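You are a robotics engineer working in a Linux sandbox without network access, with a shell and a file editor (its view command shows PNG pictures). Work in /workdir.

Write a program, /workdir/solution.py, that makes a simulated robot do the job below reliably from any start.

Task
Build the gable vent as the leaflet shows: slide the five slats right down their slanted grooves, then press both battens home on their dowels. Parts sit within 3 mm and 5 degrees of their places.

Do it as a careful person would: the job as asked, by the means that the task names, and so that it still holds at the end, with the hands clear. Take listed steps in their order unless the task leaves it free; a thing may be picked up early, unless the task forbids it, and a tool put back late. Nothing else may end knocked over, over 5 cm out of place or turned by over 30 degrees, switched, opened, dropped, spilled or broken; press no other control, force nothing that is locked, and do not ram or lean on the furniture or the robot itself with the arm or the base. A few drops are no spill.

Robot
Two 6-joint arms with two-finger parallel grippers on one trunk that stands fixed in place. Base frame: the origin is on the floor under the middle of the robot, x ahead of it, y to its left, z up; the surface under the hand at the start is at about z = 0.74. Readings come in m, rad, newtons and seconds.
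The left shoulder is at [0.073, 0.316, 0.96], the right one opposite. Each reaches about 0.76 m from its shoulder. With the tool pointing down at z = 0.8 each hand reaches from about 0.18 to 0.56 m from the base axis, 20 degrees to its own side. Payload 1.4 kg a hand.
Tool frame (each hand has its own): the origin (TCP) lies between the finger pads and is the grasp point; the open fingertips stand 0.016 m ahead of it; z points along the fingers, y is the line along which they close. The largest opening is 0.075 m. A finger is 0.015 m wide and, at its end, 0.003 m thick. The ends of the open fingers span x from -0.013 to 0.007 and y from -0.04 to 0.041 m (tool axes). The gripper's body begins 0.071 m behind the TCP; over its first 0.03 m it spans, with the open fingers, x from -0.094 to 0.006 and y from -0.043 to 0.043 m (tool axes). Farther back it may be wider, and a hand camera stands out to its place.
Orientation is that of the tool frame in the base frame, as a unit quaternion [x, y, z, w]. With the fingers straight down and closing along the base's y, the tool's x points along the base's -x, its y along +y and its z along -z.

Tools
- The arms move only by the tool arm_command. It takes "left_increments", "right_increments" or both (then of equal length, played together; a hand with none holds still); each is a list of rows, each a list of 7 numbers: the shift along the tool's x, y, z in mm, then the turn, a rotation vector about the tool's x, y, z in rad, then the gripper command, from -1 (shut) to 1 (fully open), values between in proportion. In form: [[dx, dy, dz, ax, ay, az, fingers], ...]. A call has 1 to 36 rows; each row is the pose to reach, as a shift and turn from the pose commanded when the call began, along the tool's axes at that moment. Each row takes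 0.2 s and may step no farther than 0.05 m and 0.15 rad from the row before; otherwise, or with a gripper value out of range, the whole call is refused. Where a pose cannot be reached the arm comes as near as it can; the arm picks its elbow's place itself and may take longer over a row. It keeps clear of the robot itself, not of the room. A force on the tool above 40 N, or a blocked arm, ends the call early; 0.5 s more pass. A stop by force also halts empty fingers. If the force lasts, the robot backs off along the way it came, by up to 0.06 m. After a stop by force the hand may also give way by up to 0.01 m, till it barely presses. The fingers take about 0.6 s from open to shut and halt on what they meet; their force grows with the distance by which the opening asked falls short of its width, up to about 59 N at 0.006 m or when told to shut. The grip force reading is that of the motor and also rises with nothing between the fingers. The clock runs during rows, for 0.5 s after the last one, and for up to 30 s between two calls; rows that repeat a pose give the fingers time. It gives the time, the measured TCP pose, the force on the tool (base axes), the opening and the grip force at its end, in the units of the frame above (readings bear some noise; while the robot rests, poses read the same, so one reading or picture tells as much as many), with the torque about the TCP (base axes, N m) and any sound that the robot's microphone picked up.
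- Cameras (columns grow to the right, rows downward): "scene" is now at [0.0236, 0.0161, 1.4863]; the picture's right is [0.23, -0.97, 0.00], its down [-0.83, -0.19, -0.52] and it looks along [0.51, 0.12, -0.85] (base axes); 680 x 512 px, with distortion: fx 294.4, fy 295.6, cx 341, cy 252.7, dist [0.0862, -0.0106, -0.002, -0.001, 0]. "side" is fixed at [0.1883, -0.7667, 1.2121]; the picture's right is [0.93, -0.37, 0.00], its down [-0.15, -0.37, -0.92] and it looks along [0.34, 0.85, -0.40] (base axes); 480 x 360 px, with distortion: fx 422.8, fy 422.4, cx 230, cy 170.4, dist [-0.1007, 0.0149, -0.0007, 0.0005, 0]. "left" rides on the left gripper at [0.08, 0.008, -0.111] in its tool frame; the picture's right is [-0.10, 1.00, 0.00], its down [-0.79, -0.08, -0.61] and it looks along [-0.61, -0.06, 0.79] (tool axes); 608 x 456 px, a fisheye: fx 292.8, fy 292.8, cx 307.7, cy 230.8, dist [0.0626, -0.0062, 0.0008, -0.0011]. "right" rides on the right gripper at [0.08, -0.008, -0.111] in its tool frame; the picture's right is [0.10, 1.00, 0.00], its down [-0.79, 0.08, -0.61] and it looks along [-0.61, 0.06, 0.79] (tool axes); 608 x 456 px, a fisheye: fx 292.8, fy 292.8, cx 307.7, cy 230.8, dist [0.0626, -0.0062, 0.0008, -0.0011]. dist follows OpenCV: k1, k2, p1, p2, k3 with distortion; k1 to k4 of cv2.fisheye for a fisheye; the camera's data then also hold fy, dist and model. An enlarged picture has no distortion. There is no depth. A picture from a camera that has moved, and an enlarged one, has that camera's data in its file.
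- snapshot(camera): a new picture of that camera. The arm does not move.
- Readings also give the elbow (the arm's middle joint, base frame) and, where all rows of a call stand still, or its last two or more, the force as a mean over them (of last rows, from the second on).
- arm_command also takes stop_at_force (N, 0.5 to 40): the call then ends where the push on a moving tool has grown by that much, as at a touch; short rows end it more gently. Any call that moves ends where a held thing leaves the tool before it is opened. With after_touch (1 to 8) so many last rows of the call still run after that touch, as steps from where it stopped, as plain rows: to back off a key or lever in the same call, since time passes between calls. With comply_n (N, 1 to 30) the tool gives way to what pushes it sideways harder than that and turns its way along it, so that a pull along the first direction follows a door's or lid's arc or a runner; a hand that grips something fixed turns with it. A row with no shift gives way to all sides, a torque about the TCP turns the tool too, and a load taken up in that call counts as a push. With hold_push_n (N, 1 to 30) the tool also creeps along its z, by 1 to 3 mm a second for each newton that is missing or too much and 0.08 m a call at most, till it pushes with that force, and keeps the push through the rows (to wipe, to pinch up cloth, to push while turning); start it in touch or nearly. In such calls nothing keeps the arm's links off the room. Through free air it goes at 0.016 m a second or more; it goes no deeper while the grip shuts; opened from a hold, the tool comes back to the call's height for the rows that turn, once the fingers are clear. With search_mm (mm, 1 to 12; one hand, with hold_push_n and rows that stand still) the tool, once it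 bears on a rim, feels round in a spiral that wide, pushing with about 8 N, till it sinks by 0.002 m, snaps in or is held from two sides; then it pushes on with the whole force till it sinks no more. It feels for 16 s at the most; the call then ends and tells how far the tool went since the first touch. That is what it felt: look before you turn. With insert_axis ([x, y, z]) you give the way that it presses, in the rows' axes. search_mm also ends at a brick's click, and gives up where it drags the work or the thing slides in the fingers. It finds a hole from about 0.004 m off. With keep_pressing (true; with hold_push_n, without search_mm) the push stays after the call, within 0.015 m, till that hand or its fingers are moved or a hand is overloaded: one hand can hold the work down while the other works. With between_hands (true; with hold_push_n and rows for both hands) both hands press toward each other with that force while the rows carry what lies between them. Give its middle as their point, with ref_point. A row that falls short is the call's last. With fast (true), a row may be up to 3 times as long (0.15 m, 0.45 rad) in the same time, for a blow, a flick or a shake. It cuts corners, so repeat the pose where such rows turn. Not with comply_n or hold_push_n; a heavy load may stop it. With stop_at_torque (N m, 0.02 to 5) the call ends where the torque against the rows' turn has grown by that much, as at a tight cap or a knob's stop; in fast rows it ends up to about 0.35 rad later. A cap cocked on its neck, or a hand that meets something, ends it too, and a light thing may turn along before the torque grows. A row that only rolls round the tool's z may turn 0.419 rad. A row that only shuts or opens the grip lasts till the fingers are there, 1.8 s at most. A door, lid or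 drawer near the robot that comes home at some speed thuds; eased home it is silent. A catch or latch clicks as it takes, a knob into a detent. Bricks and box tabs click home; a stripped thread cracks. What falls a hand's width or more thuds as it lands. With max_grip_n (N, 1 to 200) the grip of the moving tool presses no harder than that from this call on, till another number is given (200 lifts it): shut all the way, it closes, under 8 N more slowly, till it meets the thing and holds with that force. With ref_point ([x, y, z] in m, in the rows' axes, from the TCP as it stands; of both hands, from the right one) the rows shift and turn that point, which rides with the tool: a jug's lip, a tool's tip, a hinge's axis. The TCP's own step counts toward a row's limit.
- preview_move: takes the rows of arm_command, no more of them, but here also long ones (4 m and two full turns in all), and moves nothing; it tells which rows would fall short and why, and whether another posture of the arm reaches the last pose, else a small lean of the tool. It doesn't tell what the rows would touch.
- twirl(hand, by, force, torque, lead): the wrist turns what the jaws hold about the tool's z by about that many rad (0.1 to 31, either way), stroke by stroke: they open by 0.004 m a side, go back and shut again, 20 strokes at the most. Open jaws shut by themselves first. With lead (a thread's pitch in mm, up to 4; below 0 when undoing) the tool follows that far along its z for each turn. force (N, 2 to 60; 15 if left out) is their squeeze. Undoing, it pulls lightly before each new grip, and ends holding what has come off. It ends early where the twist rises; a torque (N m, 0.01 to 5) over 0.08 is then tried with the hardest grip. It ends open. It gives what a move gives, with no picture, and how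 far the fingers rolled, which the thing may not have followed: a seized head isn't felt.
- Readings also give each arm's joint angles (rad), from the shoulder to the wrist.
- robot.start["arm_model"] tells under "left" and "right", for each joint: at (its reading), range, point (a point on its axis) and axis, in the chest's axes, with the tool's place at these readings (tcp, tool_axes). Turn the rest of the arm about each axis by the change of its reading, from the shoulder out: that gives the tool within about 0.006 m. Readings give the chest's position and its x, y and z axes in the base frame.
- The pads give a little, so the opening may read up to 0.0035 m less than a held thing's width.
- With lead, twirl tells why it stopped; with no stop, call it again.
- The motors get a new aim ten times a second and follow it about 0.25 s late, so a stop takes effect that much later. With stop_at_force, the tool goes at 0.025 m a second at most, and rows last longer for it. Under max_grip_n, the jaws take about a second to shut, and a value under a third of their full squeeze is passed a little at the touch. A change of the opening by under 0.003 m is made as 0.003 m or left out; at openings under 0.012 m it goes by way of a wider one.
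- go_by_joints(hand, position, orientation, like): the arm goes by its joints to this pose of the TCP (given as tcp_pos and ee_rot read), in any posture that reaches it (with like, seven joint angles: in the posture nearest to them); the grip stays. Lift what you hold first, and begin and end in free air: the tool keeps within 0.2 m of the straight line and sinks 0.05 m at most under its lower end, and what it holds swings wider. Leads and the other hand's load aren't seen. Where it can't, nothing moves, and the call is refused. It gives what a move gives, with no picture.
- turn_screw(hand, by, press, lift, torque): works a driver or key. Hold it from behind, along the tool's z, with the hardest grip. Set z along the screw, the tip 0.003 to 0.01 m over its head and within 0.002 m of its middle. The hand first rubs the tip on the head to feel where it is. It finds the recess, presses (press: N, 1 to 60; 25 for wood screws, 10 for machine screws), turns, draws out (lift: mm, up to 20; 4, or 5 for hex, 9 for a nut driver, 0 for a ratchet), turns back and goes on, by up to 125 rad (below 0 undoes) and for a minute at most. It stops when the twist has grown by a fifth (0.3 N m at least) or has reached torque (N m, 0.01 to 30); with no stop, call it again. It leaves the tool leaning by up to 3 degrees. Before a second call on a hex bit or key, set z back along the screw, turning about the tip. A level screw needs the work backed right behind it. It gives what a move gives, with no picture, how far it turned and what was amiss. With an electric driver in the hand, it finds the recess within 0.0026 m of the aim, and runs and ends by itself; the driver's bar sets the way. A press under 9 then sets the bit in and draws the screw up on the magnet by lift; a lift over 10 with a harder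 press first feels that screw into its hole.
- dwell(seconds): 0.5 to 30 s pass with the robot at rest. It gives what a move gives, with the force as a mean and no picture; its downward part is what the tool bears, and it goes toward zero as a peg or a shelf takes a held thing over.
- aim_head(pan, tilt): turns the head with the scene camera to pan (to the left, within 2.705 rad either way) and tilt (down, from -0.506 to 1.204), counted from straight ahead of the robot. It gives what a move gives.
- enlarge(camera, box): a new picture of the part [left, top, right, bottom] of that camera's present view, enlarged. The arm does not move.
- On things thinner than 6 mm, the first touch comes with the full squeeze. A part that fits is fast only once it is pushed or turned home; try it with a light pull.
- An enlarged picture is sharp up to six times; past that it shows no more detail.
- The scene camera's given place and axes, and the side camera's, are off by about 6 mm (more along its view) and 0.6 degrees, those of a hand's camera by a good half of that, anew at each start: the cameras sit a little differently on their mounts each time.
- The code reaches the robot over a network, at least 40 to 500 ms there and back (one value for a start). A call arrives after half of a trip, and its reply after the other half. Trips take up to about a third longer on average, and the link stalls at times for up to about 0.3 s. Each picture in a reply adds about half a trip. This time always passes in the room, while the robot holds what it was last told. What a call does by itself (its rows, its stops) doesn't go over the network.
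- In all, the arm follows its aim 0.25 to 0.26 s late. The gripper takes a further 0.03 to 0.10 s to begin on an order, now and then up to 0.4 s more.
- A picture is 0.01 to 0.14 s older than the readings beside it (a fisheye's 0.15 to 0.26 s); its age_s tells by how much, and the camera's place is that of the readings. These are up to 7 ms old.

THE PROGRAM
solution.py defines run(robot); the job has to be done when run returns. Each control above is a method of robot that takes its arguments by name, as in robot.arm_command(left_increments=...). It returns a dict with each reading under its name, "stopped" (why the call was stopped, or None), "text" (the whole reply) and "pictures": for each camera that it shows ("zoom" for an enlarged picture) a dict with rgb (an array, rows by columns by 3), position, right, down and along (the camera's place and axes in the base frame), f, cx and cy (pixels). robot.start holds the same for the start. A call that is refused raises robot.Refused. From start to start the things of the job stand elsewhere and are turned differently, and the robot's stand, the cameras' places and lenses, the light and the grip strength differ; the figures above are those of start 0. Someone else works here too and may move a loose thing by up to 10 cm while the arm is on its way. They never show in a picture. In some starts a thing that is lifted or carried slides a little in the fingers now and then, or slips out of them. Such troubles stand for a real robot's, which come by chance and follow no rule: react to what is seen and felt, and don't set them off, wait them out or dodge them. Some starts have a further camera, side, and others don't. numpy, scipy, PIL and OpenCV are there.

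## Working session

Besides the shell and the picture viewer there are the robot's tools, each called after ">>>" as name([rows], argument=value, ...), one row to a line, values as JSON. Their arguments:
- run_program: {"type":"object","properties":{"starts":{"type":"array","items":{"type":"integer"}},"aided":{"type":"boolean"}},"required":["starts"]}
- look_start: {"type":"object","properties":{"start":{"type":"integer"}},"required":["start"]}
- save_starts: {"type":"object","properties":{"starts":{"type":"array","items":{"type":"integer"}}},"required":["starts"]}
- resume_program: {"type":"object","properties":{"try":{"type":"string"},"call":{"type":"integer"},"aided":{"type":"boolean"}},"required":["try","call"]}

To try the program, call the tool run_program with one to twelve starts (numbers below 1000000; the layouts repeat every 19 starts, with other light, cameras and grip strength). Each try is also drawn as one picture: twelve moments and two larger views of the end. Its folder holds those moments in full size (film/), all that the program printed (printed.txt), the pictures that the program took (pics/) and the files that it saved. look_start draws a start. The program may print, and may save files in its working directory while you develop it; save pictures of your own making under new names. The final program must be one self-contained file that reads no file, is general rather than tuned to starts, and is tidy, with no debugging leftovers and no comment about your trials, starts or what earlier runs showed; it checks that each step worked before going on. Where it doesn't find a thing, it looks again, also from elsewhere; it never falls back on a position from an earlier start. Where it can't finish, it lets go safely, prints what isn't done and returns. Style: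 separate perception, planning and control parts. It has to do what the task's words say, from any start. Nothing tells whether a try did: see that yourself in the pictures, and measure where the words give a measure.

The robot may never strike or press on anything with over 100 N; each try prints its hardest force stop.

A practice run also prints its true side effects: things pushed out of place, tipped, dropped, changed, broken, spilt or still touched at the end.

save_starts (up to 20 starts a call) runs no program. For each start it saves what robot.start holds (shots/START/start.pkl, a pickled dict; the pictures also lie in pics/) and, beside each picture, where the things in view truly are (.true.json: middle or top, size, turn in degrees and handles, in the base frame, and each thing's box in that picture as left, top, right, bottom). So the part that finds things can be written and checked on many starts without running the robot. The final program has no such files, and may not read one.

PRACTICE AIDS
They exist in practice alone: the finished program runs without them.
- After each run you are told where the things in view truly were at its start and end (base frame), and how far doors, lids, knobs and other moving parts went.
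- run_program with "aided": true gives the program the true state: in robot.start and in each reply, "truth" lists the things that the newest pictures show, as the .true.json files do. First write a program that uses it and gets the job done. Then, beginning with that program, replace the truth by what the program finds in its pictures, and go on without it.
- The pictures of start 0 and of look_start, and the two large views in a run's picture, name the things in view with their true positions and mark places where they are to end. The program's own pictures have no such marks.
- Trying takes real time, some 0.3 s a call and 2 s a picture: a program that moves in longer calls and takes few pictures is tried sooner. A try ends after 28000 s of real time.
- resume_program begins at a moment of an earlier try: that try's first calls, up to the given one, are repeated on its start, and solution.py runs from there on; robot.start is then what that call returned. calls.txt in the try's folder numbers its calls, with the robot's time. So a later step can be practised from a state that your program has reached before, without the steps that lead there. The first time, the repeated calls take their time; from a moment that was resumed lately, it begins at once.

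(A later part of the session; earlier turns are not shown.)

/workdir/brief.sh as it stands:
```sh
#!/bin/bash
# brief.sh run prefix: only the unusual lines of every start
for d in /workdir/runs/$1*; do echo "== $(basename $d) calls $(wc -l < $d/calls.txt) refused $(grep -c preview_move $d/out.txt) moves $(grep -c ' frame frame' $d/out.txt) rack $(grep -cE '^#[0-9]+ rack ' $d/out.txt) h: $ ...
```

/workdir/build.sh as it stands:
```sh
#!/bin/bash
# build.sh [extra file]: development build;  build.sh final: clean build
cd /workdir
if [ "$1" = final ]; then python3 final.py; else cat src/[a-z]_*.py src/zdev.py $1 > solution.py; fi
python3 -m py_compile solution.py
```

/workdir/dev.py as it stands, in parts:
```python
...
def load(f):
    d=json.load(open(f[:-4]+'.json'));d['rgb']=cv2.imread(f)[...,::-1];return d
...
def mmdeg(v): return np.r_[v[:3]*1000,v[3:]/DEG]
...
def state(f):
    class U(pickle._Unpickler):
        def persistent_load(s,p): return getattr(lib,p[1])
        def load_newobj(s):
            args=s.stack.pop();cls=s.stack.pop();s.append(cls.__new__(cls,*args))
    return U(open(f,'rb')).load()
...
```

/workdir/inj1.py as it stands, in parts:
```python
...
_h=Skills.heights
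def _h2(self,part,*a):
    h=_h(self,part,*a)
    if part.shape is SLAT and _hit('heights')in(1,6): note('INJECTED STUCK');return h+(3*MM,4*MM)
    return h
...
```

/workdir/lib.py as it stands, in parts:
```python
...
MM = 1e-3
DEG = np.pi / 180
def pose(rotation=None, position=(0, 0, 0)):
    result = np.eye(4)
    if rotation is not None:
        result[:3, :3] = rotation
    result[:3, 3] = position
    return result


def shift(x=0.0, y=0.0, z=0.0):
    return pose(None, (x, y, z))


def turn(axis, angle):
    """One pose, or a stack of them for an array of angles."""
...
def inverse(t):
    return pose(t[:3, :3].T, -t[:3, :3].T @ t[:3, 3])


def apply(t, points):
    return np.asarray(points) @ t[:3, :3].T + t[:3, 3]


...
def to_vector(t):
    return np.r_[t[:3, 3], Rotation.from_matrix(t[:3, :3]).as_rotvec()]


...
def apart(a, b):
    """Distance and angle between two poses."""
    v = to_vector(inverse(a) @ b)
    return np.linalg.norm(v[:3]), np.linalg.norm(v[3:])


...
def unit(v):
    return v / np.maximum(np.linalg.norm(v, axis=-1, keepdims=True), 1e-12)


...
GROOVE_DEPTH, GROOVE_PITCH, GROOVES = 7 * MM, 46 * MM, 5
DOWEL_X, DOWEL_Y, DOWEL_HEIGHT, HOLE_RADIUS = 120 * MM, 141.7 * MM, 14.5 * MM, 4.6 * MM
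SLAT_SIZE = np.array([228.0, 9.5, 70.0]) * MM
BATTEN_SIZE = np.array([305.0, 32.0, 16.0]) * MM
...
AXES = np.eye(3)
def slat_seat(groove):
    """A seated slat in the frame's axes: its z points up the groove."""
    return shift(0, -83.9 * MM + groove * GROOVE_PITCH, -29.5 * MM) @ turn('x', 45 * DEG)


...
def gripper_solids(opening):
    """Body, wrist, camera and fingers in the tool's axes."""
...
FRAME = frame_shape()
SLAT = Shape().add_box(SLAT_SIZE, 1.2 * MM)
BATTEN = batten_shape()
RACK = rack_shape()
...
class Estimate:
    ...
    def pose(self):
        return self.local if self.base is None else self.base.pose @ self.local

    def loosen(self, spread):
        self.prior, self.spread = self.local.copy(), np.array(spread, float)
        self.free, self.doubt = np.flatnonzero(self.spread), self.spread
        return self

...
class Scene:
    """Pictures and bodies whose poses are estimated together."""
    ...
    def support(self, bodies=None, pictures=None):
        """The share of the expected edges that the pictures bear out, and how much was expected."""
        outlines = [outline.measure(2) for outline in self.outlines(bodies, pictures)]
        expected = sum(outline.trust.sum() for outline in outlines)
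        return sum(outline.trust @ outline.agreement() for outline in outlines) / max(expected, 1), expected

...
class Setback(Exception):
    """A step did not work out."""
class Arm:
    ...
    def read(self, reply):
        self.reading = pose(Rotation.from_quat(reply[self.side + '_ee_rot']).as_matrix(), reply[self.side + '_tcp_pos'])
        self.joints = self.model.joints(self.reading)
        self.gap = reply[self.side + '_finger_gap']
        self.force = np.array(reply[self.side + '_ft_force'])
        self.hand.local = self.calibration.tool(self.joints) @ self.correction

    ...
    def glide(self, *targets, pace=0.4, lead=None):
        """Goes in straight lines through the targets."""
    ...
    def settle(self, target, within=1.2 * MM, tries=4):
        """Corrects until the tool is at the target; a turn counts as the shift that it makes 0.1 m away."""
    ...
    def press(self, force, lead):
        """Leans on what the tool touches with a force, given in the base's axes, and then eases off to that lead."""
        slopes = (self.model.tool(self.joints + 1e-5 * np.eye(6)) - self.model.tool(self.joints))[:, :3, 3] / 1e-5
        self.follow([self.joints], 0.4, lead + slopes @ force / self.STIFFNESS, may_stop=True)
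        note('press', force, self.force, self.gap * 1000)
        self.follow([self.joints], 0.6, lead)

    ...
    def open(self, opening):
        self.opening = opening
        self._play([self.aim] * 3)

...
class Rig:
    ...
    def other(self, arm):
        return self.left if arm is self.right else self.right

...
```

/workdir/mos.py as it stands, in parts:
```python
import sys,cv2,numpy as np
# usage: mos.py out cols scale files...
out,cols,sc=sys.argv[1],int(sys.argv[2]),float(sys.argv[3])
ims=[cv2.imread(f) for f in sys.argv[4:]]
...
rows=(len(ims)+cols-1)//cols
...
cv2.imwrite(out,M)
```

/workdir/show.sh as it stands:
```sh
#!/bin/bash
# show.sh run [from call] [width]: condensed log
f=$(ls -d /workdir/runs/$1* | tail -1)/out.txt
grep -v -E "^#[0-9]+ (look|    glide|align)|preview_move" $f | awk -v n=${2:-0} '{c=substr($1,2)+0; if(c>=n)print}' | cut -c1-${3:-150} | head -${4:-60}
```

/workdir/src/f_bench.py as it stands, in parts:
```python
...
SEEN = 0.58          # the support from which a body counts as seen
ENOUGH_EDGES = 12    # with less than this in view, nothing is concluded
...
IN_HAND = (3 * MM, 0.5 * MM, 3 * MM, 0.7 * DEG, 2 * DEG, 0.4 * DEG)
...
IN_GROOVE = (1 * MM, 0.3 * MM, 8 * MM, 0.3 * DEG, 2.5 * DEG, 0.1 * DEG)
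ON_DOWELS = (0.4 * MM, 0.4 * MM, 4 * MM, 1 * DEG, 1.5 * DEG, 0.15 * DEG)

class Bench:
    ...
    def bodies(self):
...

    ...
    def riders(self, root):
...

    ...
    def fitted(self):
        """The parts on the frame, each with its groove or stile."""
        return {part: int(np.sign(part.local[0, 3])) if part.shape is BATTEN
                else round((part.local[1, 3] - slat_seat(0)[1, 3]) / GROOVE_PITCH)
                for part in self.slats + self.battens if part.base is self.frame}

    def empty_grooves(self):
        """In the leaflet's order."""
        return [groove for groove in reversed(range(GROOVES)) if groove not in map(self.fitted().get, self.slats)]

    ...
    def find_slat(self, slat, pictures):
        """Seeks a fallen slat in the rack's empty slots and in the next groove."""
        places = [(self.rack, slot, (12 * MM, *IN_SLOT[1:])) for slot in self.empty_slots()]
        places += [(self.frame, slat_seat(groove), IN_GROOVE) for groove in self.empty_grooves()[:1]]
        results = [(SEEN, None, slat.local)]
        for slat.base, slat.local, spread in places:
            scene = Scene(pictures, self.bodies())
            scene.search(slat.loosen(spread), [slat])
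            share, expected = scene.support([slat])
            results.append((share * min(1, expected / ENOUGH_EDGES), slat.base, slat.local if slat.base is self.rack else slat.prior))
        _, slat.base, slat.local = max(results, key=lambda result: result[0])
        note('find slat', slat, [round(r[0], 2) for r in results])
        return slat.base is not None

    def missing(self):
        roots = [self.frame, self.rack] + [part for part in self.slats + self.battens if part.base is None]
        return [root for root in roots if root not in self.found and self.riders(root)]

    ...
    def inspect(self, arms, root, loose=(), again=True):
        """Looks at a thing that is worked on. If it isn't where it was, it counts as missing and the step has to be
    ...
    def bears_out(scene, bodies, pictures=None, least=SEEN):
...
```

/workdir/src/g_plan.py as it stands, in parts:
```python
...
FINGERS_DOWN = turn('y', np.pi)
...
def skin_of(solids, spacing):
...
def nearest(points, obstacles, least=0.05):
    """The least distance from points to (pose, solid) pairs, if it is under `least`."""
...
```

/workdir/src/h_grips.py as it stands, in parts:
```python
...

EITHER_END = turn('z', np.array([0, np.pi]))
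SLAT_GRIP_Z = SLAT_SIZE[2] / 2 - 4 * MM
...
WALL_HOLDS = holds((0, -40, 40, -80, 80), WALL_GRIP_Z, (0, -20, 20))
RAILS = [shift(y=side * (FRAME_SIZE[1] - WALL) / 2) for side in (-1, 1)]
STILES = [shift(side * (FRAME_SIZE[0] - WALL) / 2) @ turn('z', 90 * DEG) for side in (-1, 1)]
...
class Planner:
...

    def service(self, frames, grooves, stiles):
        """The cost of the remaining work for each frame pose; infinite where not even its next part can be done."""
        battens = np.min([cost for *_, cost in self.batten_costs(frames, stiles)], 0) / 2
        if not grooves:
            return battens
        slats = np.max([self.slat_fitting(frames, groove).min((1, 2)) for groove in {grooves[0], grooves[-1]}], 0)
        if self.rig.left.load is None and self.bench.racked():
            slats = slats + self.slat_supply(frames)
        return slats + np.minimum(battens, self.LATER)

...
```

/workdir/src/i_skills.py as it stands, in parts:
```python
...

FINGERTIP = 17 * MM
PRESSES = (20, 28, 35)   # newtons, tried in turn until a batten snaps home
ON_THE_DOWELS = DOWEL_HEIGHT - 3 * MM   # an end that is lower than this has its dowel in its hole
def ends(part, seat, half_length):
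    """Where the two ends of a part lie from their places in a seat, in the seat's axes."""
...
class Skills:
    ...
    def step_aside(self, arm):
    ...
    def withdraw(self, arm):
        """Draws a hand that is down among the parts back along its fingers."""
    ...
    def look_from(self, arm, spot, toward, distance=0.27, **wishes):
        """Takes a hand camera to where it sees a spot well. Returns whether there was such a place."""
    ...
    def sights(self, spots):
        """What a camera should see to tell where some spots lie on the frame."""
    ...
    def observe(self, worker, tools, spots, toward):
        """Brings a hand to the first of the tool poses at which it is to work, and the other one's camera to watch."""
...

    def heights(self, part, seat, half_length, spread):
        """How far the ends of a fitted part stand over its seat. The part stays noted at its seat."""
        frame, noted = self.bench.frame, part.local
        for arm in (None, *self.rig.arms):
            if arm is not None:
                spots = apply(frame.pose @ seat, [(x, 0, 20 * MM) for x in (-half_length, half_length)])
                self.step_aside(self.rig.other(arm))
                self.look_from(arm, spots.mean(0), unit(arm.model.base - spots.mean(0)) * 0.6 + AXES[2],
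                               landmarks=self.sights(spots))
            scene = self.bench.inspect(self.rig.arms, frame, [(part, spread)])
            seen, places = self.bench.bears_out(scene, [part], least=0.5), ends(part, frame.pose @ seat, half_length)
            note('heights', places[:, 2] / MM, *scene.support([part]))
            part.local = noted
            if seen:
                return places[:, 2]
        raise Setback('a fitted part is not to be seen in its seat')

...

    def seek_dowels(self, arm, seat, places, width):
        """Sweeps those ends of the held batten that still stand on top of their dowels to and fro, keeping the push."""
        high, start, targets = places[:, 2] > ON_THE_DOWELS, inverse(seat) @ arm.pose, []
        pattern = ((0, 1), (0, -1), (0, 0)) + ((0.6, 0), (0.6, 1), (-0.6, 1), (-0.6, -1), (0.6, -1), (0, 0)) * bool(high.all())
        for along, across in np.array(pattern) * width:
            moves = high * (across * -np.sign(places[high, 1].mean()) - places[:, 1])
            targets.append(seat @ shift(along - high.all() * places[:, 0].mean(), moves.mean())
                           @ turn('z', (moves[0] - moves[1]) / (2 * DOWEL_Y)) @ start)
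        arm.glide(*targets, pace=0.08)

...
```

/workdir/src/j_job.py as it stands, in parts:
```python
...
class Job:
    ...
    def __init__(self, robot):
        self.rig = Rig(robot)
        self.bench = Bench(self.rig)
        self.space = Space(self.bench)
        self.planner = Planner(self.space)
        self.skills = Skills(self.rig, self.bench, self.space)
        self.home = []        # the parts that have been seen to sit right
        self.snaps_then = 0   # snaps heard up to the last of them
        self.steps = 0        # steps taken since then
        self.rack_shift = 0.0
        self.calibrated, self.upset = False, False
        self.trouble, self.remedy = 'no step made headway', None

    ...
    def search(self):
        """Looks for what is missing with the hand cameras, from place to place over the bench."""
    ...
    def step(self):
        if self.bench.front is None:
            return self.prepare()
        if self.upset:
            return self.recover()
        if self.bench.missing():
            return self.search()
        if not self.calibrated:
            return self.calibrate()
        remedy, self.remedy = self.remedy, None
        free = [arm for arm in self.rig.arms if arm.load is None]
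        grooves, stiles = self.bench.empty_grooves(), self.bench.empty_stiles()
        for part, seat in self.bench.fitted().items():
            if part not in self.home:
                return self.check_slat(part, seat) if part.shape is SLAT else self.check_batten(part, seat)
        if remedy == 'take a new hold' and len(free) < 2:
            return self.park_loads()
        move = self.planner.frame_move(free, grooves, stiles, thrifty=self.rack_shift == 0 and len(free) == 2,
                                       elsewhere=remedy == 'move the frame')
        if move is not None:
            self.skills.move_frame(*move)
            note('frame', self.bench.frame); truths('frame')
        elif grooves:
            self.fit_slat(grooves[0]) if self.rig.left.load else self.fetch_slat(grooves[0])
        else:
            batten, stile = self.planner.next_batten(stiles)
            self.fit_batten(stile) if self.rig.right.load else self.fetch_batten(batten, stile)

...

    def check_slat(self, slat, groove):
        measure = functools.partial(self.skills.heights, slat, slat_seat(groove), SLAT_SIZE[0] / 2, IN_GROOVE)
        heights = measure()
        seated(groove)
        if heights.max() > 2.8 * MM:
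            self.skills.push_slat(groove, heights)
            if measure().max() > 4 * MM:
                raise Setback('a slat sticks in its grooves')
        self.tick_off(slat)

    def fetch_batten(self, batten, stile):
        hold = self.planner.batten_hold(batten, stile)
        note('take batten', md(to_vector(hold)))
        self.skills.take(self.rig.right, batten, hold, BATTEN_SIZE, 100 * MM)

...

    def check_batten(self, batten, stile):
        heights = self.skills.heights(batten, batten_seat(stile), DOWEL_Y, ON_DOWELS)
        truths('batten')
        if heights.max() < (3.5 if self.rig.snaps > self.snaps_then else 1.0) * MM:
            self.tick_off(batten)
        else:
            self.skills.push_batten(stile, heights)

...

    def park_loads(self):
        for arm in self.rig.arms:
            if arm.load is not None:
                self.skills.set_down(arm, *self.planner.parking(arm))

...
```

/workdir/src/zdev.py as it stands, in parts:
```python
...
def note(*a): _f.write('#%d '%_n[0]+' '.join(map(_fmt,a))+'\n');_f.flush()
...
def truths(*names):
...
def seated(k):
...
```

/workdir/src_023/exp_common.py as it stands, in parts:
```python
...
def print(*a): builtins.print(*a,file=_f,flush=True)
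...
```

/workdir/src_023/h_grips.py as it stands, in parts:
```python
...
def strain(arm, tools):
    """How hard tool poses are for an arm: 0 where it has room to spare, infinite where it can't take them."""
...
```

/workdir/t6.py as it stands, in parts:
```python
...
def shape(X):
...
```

```bash
cd /workdir && ./show.sh 025_start43 199 170 40; ls runs/025_start43 | head -60 | tr '\n' ' '
```

```text
#199 survey rack@(436,309,787|-81.6) 0.97 138
#199 survey batten0@(557,-252,748|9.6) 0.952 85.8
#199 survey batten1@(572,-359,748|-0.3) 0.952 99.6
#199 survey frame@(493,-71,804|-79.7) 0.93 314
#199 find slat slat2@(501,-70,774|-79.7) [0.58 0.04 0.25 0.14 0.76]
#201 heights [ 37.7  20.2] 0.654 52.1
#201    truth seat [ 0.1 -1.8 45.7] 50
#201 SETBACK a step is out of reach
#207 survey rack@(436,310,787|-81.5) 0.969 138
#207 survey batten0@(556,-253,748|9.6) 0.95 85.8
#207 survey batten1@(572,-359,748|-0.1) 0.951 99.6
#207 survey frame@(492,-71,804|-79.7) 0.863 342
#207 find frame@(492,-71,804|-79.7) 0.863 [0.86 0.43 0.22 0.31 0.32]
#209 heights [ 40.   45.2] 0.669 55.6
#209    truth seat [ 0.1 -1.8 45.7] 50
#222 press [ 7.   1.3 -7.1] [-1.5  2.5 -0.4] 0
#224 press [ 7.   1.3 -7.1] [-0.6  1.4 -0.6] 0
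#228 heights [ 49.2  45.2] 0.672 37.9
#228 INJECTED STUCK
#228 SETBACK a slat sticks in its grooves
#237 survey rack@(437,309,787|-81.4) 0.969 138
#237 survey batten0@(556,-253,748|9.5) 0.951 85.8
#237 survey batten1@(572,-359,748|-0.1) 0.951 99.6
#237 survey frame@(492,-71,804|-79.6) 0.865 342
#237 find frame@(492,-71,804|-79.6) 0.864 [0.86 0.41 0.22 0.31 0.31]
#239 heights [ 35.9  12.1] 0.623 48
#239    truth seat [ 0.1 -1.8 45.7] 50
#239 SETBACK a step is out of reach
#245 survey rack@(436,310,787|-81.6) 0.968 138
#245 survey batten0@(556,-253,748|9.5) 0.951 85.8
#245 survey batten1@(572,-360,748|-0.1) 0.952 99.6
#245 survey frame@(492,-71,804|-79.7) 0.863 342
#245 find frame@(492,-71,804|-79.7) 0.863 [0.86 0.42 0.22 0.31 0.31]
#247 heights [ 35.8  12.2] 0.622 48
#247    truth seat [ 0.1 -1.8 45.7] 50
#247 SETBACK a step is out of reach
#253 survey rack@(436,310,787|-81.6) 0.969 138
#253 survey batten0@(556,-253,748|9.5) 0.952 85.8
#253 survey batten1@(572,-360,748|-0.1) 0.951 99.6
#253 survey frame@(492,-71,804|-79.7) 0.863 342
calls.txt film film.png look011.jpg look014.jpg look017.jpg look020.jpg look025.jpg look027.jpg look038.jpg look041.jpg look043.jpg look051.jpg look054.jpg look056.jpg look074.jpg look076.jpg look087.jpg look093.jpg look096.jpg look101.jpg look113.jpg look116.jpg look118.jpg look134.jpg look136.jpg look148.jpg look154.jpg look157.jpg look162.jpg look165.jpg look167.jpg look179.jpg look185.jpg look201.jpg look209.jpg look217.jpg look220.jpg look228.jpg look239.jpg look247.jpg look255.jpg look263.jpg look271.jpg look279.jpg look287.jpg look295.jpg look303.jpg look311.jpg look319.jpg look324.jpg look326.jpg look334.jpg out.txt pics printed.txt scenes.pkl solution.py state062.pkl state101.pkl # NOTES (dev only)
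```

```bash
cd /workdir && python3 mos.py v/a.png 1 0.75 runs/025_start43/look209.jpg runs/025_start43/look220.jpg
```

```text
(no output)
```

View /workdir/v/a.png

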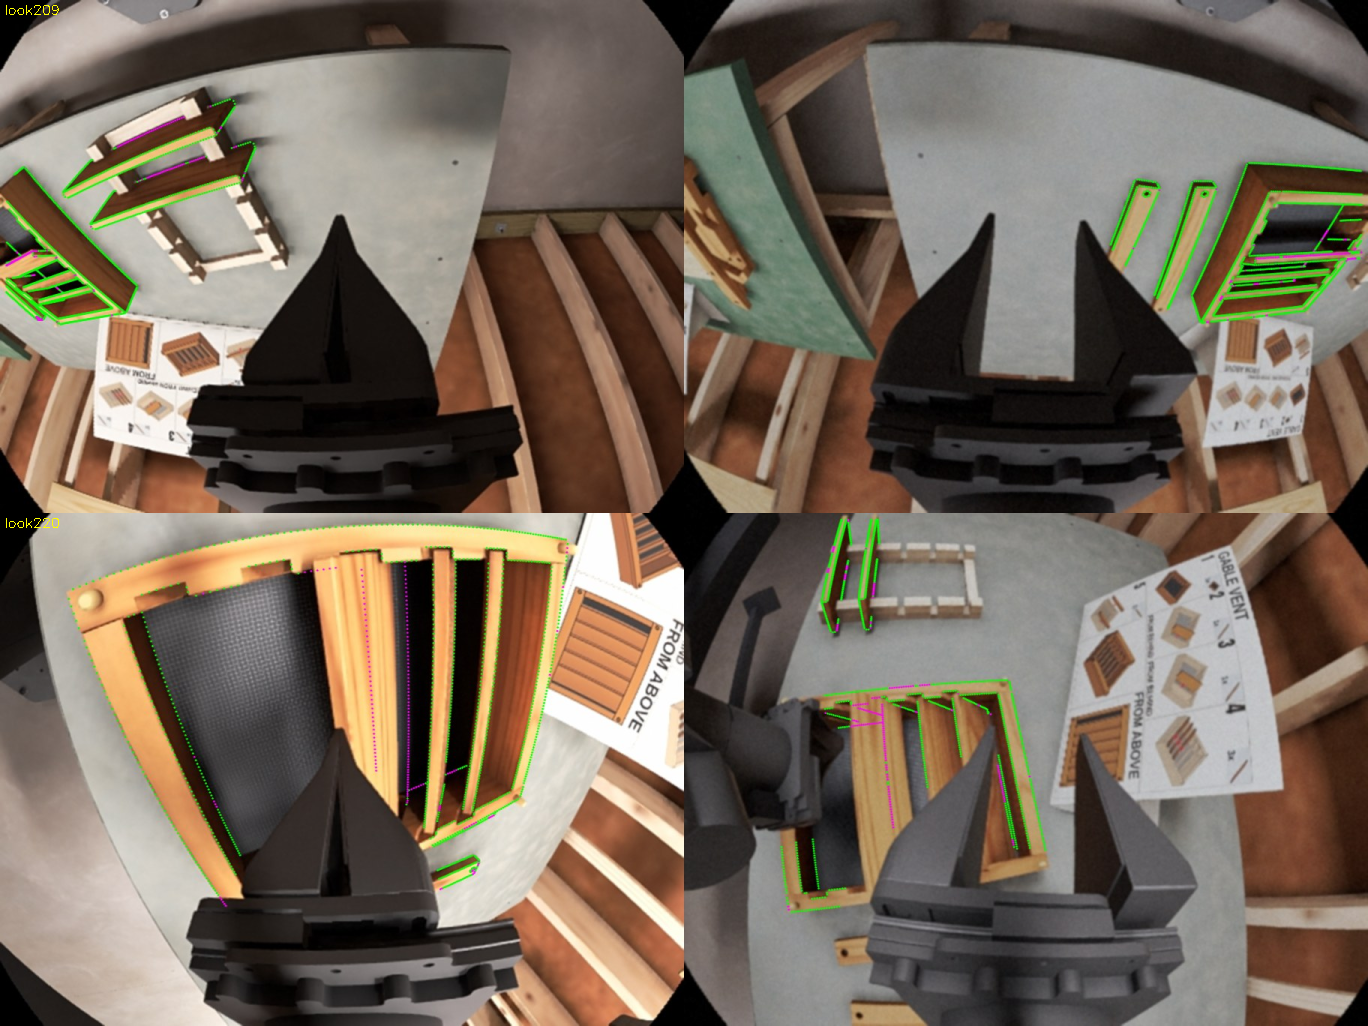

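```bash
cd /workdir && rm -rf src_025 && cp -r src src_025 && python3 - <<'E'
import re
def sub(f,a,b):
    s=open(f).read(); assert s.count(a)==1,(f,a,s.count(a)); open(f,'w').write(s.replace(a,b))
# bench: groove by its line, seats
sub('src/f_bench.py',"""        return {part: int(np.sign(part.local[0, 3])) if part.shape is BATTEN
                else round((part.local[1, 3] - slat_seat(0)[1, 3]) / GROOVE_PITCH)
""","""        return {part: int(np.sign(part.local[0, 3])) if part.shape is BATTEN
                else round((part.local - slat_seat(0))[1:3, 3].sum() / GROOVE_PITCH)
""")
sub('src/f_bench.py',"""    def empty_grooves(self):""","""    def seat(self, part):
        return (slat_seat if part.shape is SLAT else batten_seat)(self.fitted()[part])

    def empty_grooves(self):""")
sub('src/f_bench.py',"""ON_DOWELS =""","""HALF_IN = (2 * MM, 1.5 * MM, 14 * MM, 3 * DEG, 2.5 * DEG, 0.3 * DEG)
ON_DOWELS =""")
sub('src/f_bench.py',"""        places += [(self.frame, slat_seat(groove), IN_GROOVE) for groove in self.empty_grooves()[:1]]
""","""        places += [(self.frame, slat_seat(groove) @ shift(z=height), spread) for groove in self.empty_grooves()[:1]
                   for height, spread in ((0, IN_GROOVE), (35 * MM, HALF_IN))]
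""")
sub('src/f_bench.py',"slat.base, slat.local if slat.base is self.rack else slat.prior))","slat.base, slat.local))")
# planner
sub('src/h_grips.py',"""RAILS = [""","""PUSHES = np.array([shift(offset * MM) @ turn('x', tilt * DEG) @ turn('y', lean * DEG) @ turn('z', yaw * DEG) @ FINGERS_DOWN
                   for offset, tilt, lean, yaw in itertools.product(range(-105, 106, 15), (0, -15, 15, -30),
                                                                    (0, -12, 12, -24, 24), range(0, 360, 90))])
RAILS = [""")
sub('src/h_grips.py',"""    def service(self, frames""","""    def pushing(self, part, heights):
        \"\"\"The arm that can best push a fitted part home with shut fingertips, and its tool's pose in the part's axes.
        A batten is pushed by its higher end; a slat, which would jam, only somewhat nearer to that.\"\"\"
        frame, slope = self.bench.frame.pose, heights[0] - heights[1]
        size, spot = (SLAT_SIZE, np.clip(8 * slope, -0.06, 0.06)) if part.shape is SLAT else (BATTEN_SIZE, np.copysign(0.11, slope))
        tools, seat = shift(z=size[2] / 2) @ PUSHES @ shift(z=-FINGERTIP), frame @ self.bench.seat(part)
        costs = np.abs(PUSHES[:, 0, 3] - spot) / 0.06 + np.arccos(-PUSHES[:, 2, 2]) / (40 * DEG)
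        costs = np.array([costs + np.max([self.strain(arm, seat @ shift(z=rise) @ tools) for rise in (0, heights.max() + 20 * MM)], 0)
                          if arm.load is None else costs + np.inf for arm in self.rig.arms])
        gripper = skin_of(tuple(gripper_solids(0.0)), 6 * MM)
        others = [(body.pose, solid) for body in self.bench.riders(self.bench.frame) if body is not part for solid in body.shape.solids]
        for side, index in zip(*np.unravel_index(np.argsort(costs, axis=None)[:200], costs.shape)):
            if np.isfinite(costs[side, index]) and nearest(apply(seat @ tools[index], gripper), others) > 4 * MM:
                return self.rig.arms[side], tools[index]
        raise Setback('a part that has to be pushed is out of reach')

    def service(self, frames""")
sub('src/h_grips.py',"""EITHER_END = turn""","""FINGERTIP = 17 * MM
EITHER_END = turn""")
s=open('src/i_skills.py').read()
a=s.index('    def heights(self');b=s.index('    def seek_dowels')
s=s[:a]+'''    def heights(self, part):
        """Looks how far the two ends of a fitted part stand over its seat."""
        frame, seat, noted = self.bench.frame, self.bench.seat(part), part.local
        half_length, spread = (SLAT_SIZE[0] / 2, IN_GROOVE) if part.shape is SLAT else (DOWEL_Y, ON_DOWELS)
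        is_near = any(apart(arm.pose, part.pose)[0] < 0.2 for arm in self.rig.arms)
        for arm in (None,) * is_near + self.rig.arms:
            if arm is not None:
                spots = apply(frame.pose @ seat, [(x, 0, 20 * MM) for x in (-half_length, half_length)])
                self.step_aside(self.rig.other(arm))
                self.look_from(arm, spots.mean(0), unit(arm.model.base - spots.mean(0)) * 0.6 + AXES[2],
                               landmarks=self.sights(spots))
            part.local = seat
            scene = self.bench.inspect(self.rig.arms, frame, [(part, spread)])
            if part.shape is SLAT and not self.bench.bears_out(scene, [part], least=0.8):
                self.bench.try_places(scene, part, [(frame, part.local, IN_GROOVE), (frame, seat @ shift(z=35 * MM), HALF_IN)])
            places = ends(part, frame.pose @ seat, half_length)
            note('heights', places[:, 2] / MM, *scene.support([part]))
            if self.bench.bears_out(scene, [part], least=0.5):
                return places[:, 2]
        part.local = noted
        raise Setback('a fitted part is not to be seen in its seat')

    def push_home(self, part, arm, tool):
        """Pushes a fitted part down to its seat with shut fingertips, the tool at the given pose in the part's axes."""
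        frame, seat, snaps = self.bench.frame, self.bench.seat(part), self.rig.snaps
        arm.opening = 0.0
        self.observe(arm, [shift(z=40 * MM) @ part.pose @ shift(z=15 * MM) @ tool, frame.pose @ seat @ tool],
                     (part.pose @ tool)[None, :3, 3], AXES[2])
        arm.settle(part.pose @ shift(z=15 * MM) @ tool)
        self.bench.inspect(self.rig.arms, frame, [(part, IN_HAND)])
        arm.settle(part.pose @ shift(z=10 * MM) @ tool)
        rest, start = arm.lead, arm.pose
        arm.glide(part.pose @ tool, frame.pose @ seat @ shift(z=-6 * MM) @ tool, pace=0.15)
        for force in SLAT_PUSHES if part.shape is SLAT else PRESSES:
            if self.rig.snaps == snaps:
                arm.press(-force * (frame.pose @ seat)[:3, 2], rest)
        arm.glide(start, lead=rest)
        self.withdraw(arm)

'''+s[b:]
s=s.replace("FINGERTIP = 17 * MM\nPRESSES","SLAT_PUSHES = (8, 12)\nPRESSES")
open('src/i_skills.py','w').write(s)
s=open('src/f_bench.py').read()
a=s.index("        results = [(SEEN, None, slat.local)]");b=s.index("    def missing(self)")
s=s[:a]+'''        before, slat.base = slat.local, self.rack
        if self.try_places(Scene(pictures, self.bodies() + [slat] * (self.rack not in self.found)), slat, places) < SEEN:
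            slat.base, slat.local = None, before
        return slat.base is not None

    @staticmethod
    def try_places(scene, part, places):
        """Seeks a part around each of some (base, pose on that, spread) and puts it at the best. Returns its support there."""
        results = []
        for part.base, part.local, spread in places:
            scene.search(part.loosen(spread), [part])
            share, expected = scene.support([part])
            results.append((share * min(1, expected / ENOUGH_EDGES), part.base, part.local))
        share, part.base, part.local = max(results, key=lambda result: result[0])
        note('places', part, [round(r[0], 2) for r in results])
        return share

'''+s[b:]
s=s.replace("""        before, slat.base = slat.local, self.rack
        if self.try_places(Scene(pictures, self.bodies() + [slat] * (self.rack not in self.found)), slat, places) < SEEN:
""","""        before = slat.local
        if self.try_places(Scene(pictures, self.bodies() + [slat]), slat, places) < SEEN:
""")
open('src/f_bench.py','w').write(s)
s=open('src/j_job.py').read()
a=s.index('    def check_slat');b=s.index('    def fetch_batten')
s=s[:a]+s[b:]
a=s.index('    def check_batten');b=s.index('    def park_loads')
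s=s[:a]+'''    def check(self, part):
        """Ticks a fitted part off if it is seen to be home, or else gives it a push."""
        heights = self.skills.heights(part)
        seated(self.bench.fitted()[part]) if part.shape is SLAT else truths('batten')
        if part.shape is SLAT:
            allowed = 4.0 * MM if part is self.pushed else 2.8 * MM
        else:
            allowed = 3.5 * MM if self.rig.snaps > self.snaps_then else 1.0 * MM
        if heights.max() < allowed:
            part.local = self.bench.seat(part)
            self.home.append(part)
            self.snaps_then, self.steps, self.space.setbacks = self.rig.snaps, 0, 0
        else:
            self.skills.push_home(part, *self.planner.pushing(part, heights))
            self.pushed = part

'''+s[b:]
s=s.replace("""        for part, seat in self.bench.fitted().items():
            if part not in self.home:
                return self.check_slat(part, seat) if part.shape is SLAT else self.check_batten(part, seat)
""","""        for part in self.bench.fitted():
            if part not in self.home:
                return self.check(part)
""")
s=s.replace("""        self.rack_shift = 0.0
""","""        self.pushed = None    # the part that was last given a push
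        self.rack_shift = 0.0
""")
open('src/j_job.py','w').write(s)
E
cat dev.py; cat replay.py
```

```text
import os,json,pickle,glob,time
os.environ['OMP_NUM_THREADS']='1';os.environ['OPENBLAS_NUM_THREADS']='1'
_src=''.join(open(f).read() for f in sorted(glob.glob('/workdir/src/[a-z]_*.py')))
open('/workdir/lib.py','w').write(_src)
from lib import *
np.set_printoptions(precision=2,suppress=True,linewidth=200)
def truth(s):
    T={}
    for f in glob.glob(f'shots/{s}/pics/*.true.json'):
        for t in json.load(open(f))['things']: T[(t['name'],tuple(t['centre']))]=t
    return [t for k,t in sorted(T.items())]
def tp(t): return flat(*t['centre'],t['yaw']*DEG)
def load(f):
    d=json.load(open(f[:-4]+'.json'));d['rgb']=cv2.imread(f)[...,::-1];return d
def draw(scene,pic,S=2,bodies=None):
    im=cv2.resize(np.clip(pic.rgb[...,::-1],0,255).astype('u1'),None,fx=S,fy=S,interpolation=cv2.INTER_CUBIC)
    for o in scene.outlines(bodies,[pic]):
        o.measure(2)
        for p,a in zip(o.pixels,o.agreement()):
            cv2.circle(im,tuple((((p+.5)*S-.5)*16).astype(int)),int(10*S),(0,255,0) if a>.5 else (255,0,255),-1,cv2.LINE_AA,4)
    return im
def tile(ims,cols,out='v/a.png'):
    H=max(i.shape[0] for i in ims);W=max(i.shape[1] for i in ims);rows=(len(ims)+cols-1)//cols
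    M=np.zeros((rows*H,cols*W,3),np.uint8)
    for k,i in enumerate(ims): M[(k//cols)*H:(k//cols)*H+i.shape[0],(k%cols)*W:(k%cols)*W+i.shape[1]]=i
    cv2.imwrite(out,M)
def mmdeg(v): return np.r_[v[:3]*1000,v[3:]/DEG]
def rpose(r,s): return pose(Rotation.from_quat(r[s+'_ee_rot']).as_matrix(),r[s+'_tcp_pos'])
import lib
lib.note=lambda *a:None;lib.truths=lambda *a:None;lib.watch=lambda *a:None
def state(f):
    class U(pickle._Unpickler):
        def persistent_load(s,p): return getattr(lib,p[1])
        def load_newobj(s):
            args=s.stack.pop();cls=s.stack.pop();s.append(cls.__new__(cls,*args))
    return U(open(f,'rb')).load()
def f(a): return '(%.0f,%.0f,%.0f|%.0f)'%(*(a[:3,3]*1000),yaw_of(a)/DEG)
from dev import *
def scenes(run):
    F=open(run+'/scenes.pkl','rb');S=[]
    while True:
        try: S.append(pickle.load(F))
        except EOFError: break
    files=[f for f in sorted(glob.glob(run+'/pics/*.png'),key=lambda f:int(os.path.basename(f).split('_')[0])) if ('left' in f or 'right' in f) and '/000_' not in f]
    for s in S:
        s['files']=[files.pop(0) for c in s['cams']]
        assert all(c[0] in f for c,f in zip(s['cams'],s['files'])),(s['n'],s['files'])
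    return S
def rebuild(run,s):
    """Scene as it stood after a look"""
    shapes=dict(frame=FRAME,rack=RACK,slat=SLAT,batten=BATTEN)
    B={n:Body(shapes[n.rstrip('01234')],p) for n,p,_ in s['bodies']}
    screens=[(Estimate(p),Solid(c)) for p,c in s['screens']]
    pics=[]
    for i,(side,cam,*_) in enumerate(s['cams']):
        pics.append(Picture(load(s['files'][i]),Estimate(cam),screens))
    return Scene(pics,list(B.values())),B
```

```bash
cd /workdir && cat > t25.py <<'E'
from dev import *
for fn in ['runs/025_start43/state101.pkl','runs/025_start43/state201.pkl','runs/025_start47/state449.pkl','runs/025_start47/state108.pkl']:
    J=state(fn);B=J.bench
    for part,seat in B.fitted().items():
        if part in J.home: continue
        for h in ([5,3],[3,5],[45,45]):
            t=time.time()
            arm,tool=J.planner.pushing(part,np.array(h)*MM)
            print(fn[-20:],seat,h,arm.side,mmdeg(to_vector(tool@inverse(FINGERS_DOWN))),J.space.strain(arm,part.pose@tool),'%.1fs'%(time.time()-t))
E
python3 t25.py
python3 - <<'E'
s=open('/workdir/inj1.py').read()
s=s.replace("def _h2(self,part,*a):\n    h=_h(self,part,*a)","def _h2(self,part):\n    h=_h(self,part)")
open('/workdir/inj1.py','w').write(s)
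E
./build.sh inj1.py
```

```text
start43/state101.pkl 4 [5, 3] right [ 68.09   7.77  21.45  -4.71 -40.87 -80.22] inf 0.0s
start43/state101.pkl 4 [3, 5] right [-108.53    0.     24.63    9.42   -9.42  -89.64] inf 0.0s
start43/state101.pkl 4 [45, 45] right [ 53.09   7.77  21.45  -4.71 -40.87 -80.22] inf 0.0s
start43/state201.pkl 2 [5, 3] right [ 98.09  -0.    23.53 -18.82 -18.82  88.56] 0.0 0.0s
start43/state201.pkl 2 [3, 5] right [-105.    0.   25.    0.    0.    0.] inf 0.0s
start43/state201.pkl 2 [45, 45] right [ 98.09   0.    23.53  18.82 -18.82 -88.56] inf 0.0s
start47/state449.pkl 3 [5, 3] right [ 83.09   7.77  21.45  -4.71 -40.87 -80.22] inf 0.0s
start47/state449.pkl 3 [3, 5] right [-105.    0.   25.   -0.   -0.  -90.] inf 0.0s
start47/state449.pkl 3 [45, 45] right [ 68.09   7.77  21.45  -4.71 -40.87 -80.22] inf 0.0s
start47/state108.pkl 4 [5, 3] right [ 38.09   7.77  21.45  -4.71 -40.87 -80.22] inf 0.0s
start47/state108.pkl 4 [3, 5] right [-108.53    4.3    24.06   -2.36  -21.01  -87.52] inf 0.0s
start47/state108.pkl 4 [45, 45] right [ 23.09   7.77  21.45  -4.71 -40.87 -80.22] inf 0.0s
```

```bash
cd /workdir && python3 - <<'E'
s=open('dev.py').read()
s=s.replace("    return U(open(f,'rb')).load()\n","""    J=U(open(f,'rb')).load();B=J.bench;B.frame.shape=FRAME;B.rack.shape=RACK
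    for b in B.slats: b.shape=SLAT
    for b in B.battens: b.shape=BATTEN
    for a in J.rig.arms: a.may_follow=lambda p:True
    return J
""")
open('dev.py','w').write(s)
E
python3 t25.py
```

```text
start43/state101.pkl 4 [5, 3] right [15. -0. 52.  0.  0. 90.] 0.0 0.0s
start43/state101.pkl 4 [3, 5] left [-15.  -0.  52.   0.   0.  90.] 0.0 0.0s
start43/state101.pkl 4 [45, 45] right [-0. -0. 52.  0.  0. 90.] 0.0 0.0s
start43/state201.pkl 2 [5, 3] left [15. -0. 52.  0.  0. 90.] 0.0 0.0s
start43/state201.pkl 2 [3, 5] left [-15.   0.  52.   0.   0.   0.] 0.0 0.0s
start43/state201.pkl 2 [45, 45] left [-0.  0. 52.  0.  0.  0.] 0.0 0.0s
start47/state449.pkl -1 [5, 3] left [ 98.09   4.02  23.   -14.78 -23.86   3.14] 0.0 0.0s
start47/state449.pkl -1 [3, 5] left [-105.    0.   25.   -0.   -0.  -90.] 0.0 0.0s
start47/state449.pkl -1 [45, 45] left [ 98.09   4.02  23.     7.07 -30.07 -84.91] 0.0 0.0s
start47/state108.pkl 4 [5, 3] right [ 15.  -0.  52.   0.   0. 180.] 0.0 0.0s
start47/state108.pkl 4 [3, 5] right [-15.  -0.  52.   0.   0. 180.] 0.0 0.0s
start47/state108.pkl 4 [45, 45] right [-0. -0. 52.  0.  0. 90.] 0.0 0.0s
```

>>> run_program(starts=[43,47,27,32], aided=true)

```text
start 43: the program ran to its end; ended at 1065 s after 629 calls; force stops 0; side effects: none; picture: runs/026_start43/film.png
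truly, at the start (base frame, m): vent frame middle [0.485, 0.008, 0.779], turned -97.0 degrees; cedar slat middle [0.385, 0.301, 0.787], turned -81.0 degrees; cedar slat middle [0.44, 0.309, 0.787], turned -81.0 degrees; cedar slat middle [0.494, 0.318, 0.787], turned -81.0 degrees; cedar slat middle [0.548, 0.327, 0.787], turned -81.0 degrees; cedar slat middle [0.603, 0.336, 0.787], turned -81.0 degrees; cedar batten middle [0.563, -0.25, 0.748], turned -80.0 degrees; cedar batten middle [0.579, -0.357, 0.748], turned -90.0 degrees; slat rack middle [0.494, 0.318, 0.757], turned -81.0 degrees
truly, at the end (base frame, m): vent frame middle [0.508, -0.069, 0.779], turned -81.0 degrees; cedar slat middle [0.426, -0.082, 0.774], turned -81.0 degrees; cedar slat middle [0.471, -0.075, 0.774], turned -81.0 degrees; cedar slat middle [0.517, -0.067, 0.774], turned -81.0 degrees; cedar slat middle [0.562, -0.061, 0.774], turned -81.0 degrees; cedar slat middle [0.607, -0.052, 0.774], turned -81.0 degrees; cedar batten middle [0.528, -0.187, 0.812], turned -81.0 degrees; cedar batten middle [0.489, 0.05, 0.812], turned -81.0 degrees; slat rack middle [0.492, 0.316, 0.757], turned -82.0 degrees

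start 47: the program ran to its end; ended at 918 s after 538 calls; force stops 0; side effects: none; picture: runs/026_start47/film.png
truly, at the start (base frame, m): vent frame middle [0.554, -0.067, 0.779], turned -68.0 degrees; cedar slat middle [0.413, 0.25, 0.787], turned -89.0 degrees; cedar slat middle [0.468, 0.251, 0.787], turned -89.0 degrees; cedar slat middle [0.523, 0.251, 0.787], turned -89.0 degrees; cedar slat middle [0.578, 0.252, 0.787], turned -89.0 degrees; cedar slat middle [0.633, 0.253, 0.787], turned -89.0 degrees; cedar batten middle [0.56, -0.3, 0.748], turned -82.0 degrees; cedar batten middle [0.52, -0.463, 0.748], turned -84.0 degrees; slat rack middle [0.523, 0.251, 0.757], turned -89.0 degrees
truly, at the end (base frame, m): vent frame middle [0.522, -0.059, 0.779], turned -81.0 degrees; cedar slat middle [0.44, -0.072, 0.774], turned -81.0 degrees; cedar slat middle [0.485, -0.065, 0.774], turned -81.0 degrees; cedar slat middle [0.531, -0.058, 0.774], turned -81.0 degrees; cedar slat middle [0.576, -0.05, 0.774], turned -81.0 degrees; cedar slat middle [0.621, -0.043, 0.774], turned -81.0 degrees; cedar batten middle [0.503, 0.059, 0.812], turned -81.0 degrees; cedar batten middle [0.542, -0.178, 0.812], turned -81.0 degrees; slat rack middle [0.523, 0.247, 0.757], turned -91.0 degrees

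start 27: the program ran to its end; ended at 1032 s after 605 calls; force stops 0; side effects: none; picture: runs/026_start27/film.png
truly, at the start (base frame, m): vent frame middle [0.576, -0.021, 0.779], turned 6.0 degrees; cedar slat middle [0.407, 0.311, 0.787], turned -72.0 degrees; cedar slat middle [0.459, 0.328, 0.787], turned -72.0 degrees; cedar slat middle [0.512, 0.345, 0.787], turned -72.0 degrees; cedar slat middle [0.564, 0.362, 0.787], turned -72.0 degrees; cedar slat middle [0.616, 0.38, 0.787], turned -72.0 degrees; cedar batten middle [0.5, -0.251, 0.748], turned -88.0 degrees; cedar batten middle [0.523, -0.323, 0.748], turned 95.0 degrees; slat rack middle [0.512, 0.345, 0.757], turned -72.0 degrees
truly, at the end (base frame, m): vent frame middle [0.511, -0.057, 0.779], turned -79.0 degrees; cedar slat middle [0.429, -0.073, 0.774], turned -79.0 degrees; cedar slat middle [0.474, -0.064, 0.774], turned -79.0 degrees; cedar slat middle [0.52, -0.056, 0.774], turned -79.0 degrees; cedar slat middle [0.565, -0.047, 0.774], turned -79.0 degrees; cedar slat middle [0.61, -0.038, 0.774], turned -79.0 degrees; cedar batten middle [0.534, -0.175, 0.812], turned -79.0 degrees; cedar batten middle [0.489, 0.06, 0.812], turned 101.0 degrees; slat rack middle [0.511, 0.344, 0.757], turned -72.0 degrees

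start 32: the program ran to its end; ended at 1128 s after 563 calls; force stops 0; side effects: none; picture: runs/026_start32/film.png
truly, at the start (base frame, m): vent frame middle [0.463, 0.014, 0.779], turned -84.0 degrees; cedar slat middle [0.414, 0.326, 0.787], turned -97.0 degrees; cedar slat middle [0.469, 0.32, 0.787], turned -97.0 degrees; cedar slat middle [0.523, 0.313, 0.787], turned -97.0 degrees; cedar slat middle [0.578, 0.307, 0.787], turned -97.0 degrees; cedar slat middle [0.632, 0.3, 0.787], turned -97.0 degrees; cedar batten middle [0.481, -0.168, 0.748], turned -91.0 degrees; cedar batten middle [0.57, -0.257, 0.748], turned -94.0 degrees; slat rack middle [0.523, 0.313, 0.757], turned -97.0 degrees
truly, at the end (base frame, m): vent frame middle [0.439, -0.054, 0.779], turned -89.0 degrees; cedar slat middle [0.356, -0.057, 0.774], turned -89.0 degrees; cedar slat middle [0.402, -0.055, 0.774], turned -89.0 degrees; cedar slat middle [0.448, -0.055, 0.774], turned -89.0 degrees; cedar slat middle [0.494, -0.053, 0.774], turned -89.0 degrees; cedar slat middle [0.54, -0.051, 0.774], turned -89.0 degrees; cedar batten middle [0.442, -0.174, 0.812], turned -89.0 degrees; cedar batten middle [0.436, 0.066, 0.812], turned -89.0 degrees; slat rack middle [0.522, 0.313, 0.757], turned -97.0 degrees
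```

```bash
cd /workdir && ./brief.sh 026 120 14 | grep -v injected; ./build.sh
```

```text
== 026_start27 calls 605 refused 0 moves 1 rack 2 h: 0.4 -0.1 0.5 46.8 0.5 0.2 0.1 0.2 6.9 5.9 0.7 0.7  press: -5.7 -8.5 -5.7 -8.5 -5.7 -8.5 -20. -28. -35. -20. -20.  entries 7
#375 SETBACK the left hand does not come to rest where it should
#398 SETBACK the slat did not find its grooves
#444   ! arm_command None heard: thud
#515   ! arm_command stopped in row 18 (right hand): the arm was blocked (hand on something outside); the commanded pose
#517   ! arm_command stopped in row 26 (right hand): the arm was blocked (hand on something outside); the commanded pose
#519   ! arm_command stopped in row 24 (right hand): the arm was blocked (hand on something outside); the commanded pose
== 026_start32 calls 563 refused 0 moves 2 rack 2 h: 0.1 -12.4 -0.1 45.8 0.3 0.3 0.5 0.1 6.6 4.3 0.5 0.6  press: -5.7 -8.5 -5.7 -8.5 -5.7 -8.5 -20. -28. -35. -20. -20.  entries 6
#268 SETBACK the part does not go down where it is to stand
#385   ! arm_command None heard: thud
#448   ! arm_command stopped in row 16 (right hand): the arm was blocked (hand on something outside); the commanded pose
#450   ! arm_command stopped in row 24 (right hand): the arm was blocked (hand on something outside); the commanded pose
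#452   ! arm_command stopped in row 22 (right hand): the arm was blocked (hand on something outside); the commanded pose
== 026_start43 calls 629 refused 0 moves 1 rack 2 h: 0.1 0.5 0.5 45.5 0.3 0.2 0.2 0.6 8.8 4.3 0.4 0.2  press: -5.7 -8.5 -5.7 -8.5 -5.7 -8.5 -20. -28. -35. -20. -20. -28.  entries 9
#263 SETBACK the part does not go down where it is to stand
#368 SETBACK the slat did not find its grooves
#415   ! arm_command None heard: thud
#462 SETBACK the right hand does not come to rest where it should
#584   ! arm_command stopped in row 17 (left hand): the arm was blocked (hand on something outside); the commanded pose 
== 026_start47 calls 538 refused 0 moves 1 rack 2 h: -0. -0. 0.5 0.3 0.9 5.2 0.1 6.9 4.9 0.3 0.2  press: -5.7 -8.5 -5.7 -8.5 -20. -28. -35. -20. -20.  entries 6
#368   ! arm_command None heard: thud
#381 SETBACK a thing is not where it was
#440   ! arm_command stopped in row 16 (left hand): the arm was blocked (hand on something outside); the commanded pose 
#442   ! arm_command stopped in row 16 (left hand): the arm was blocked (hand on something outside); the commanded pose 
#444   ! arm_command stopped in row 17 (left hand): the arm was blocked (hand on something outside); the commanded pose 
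```

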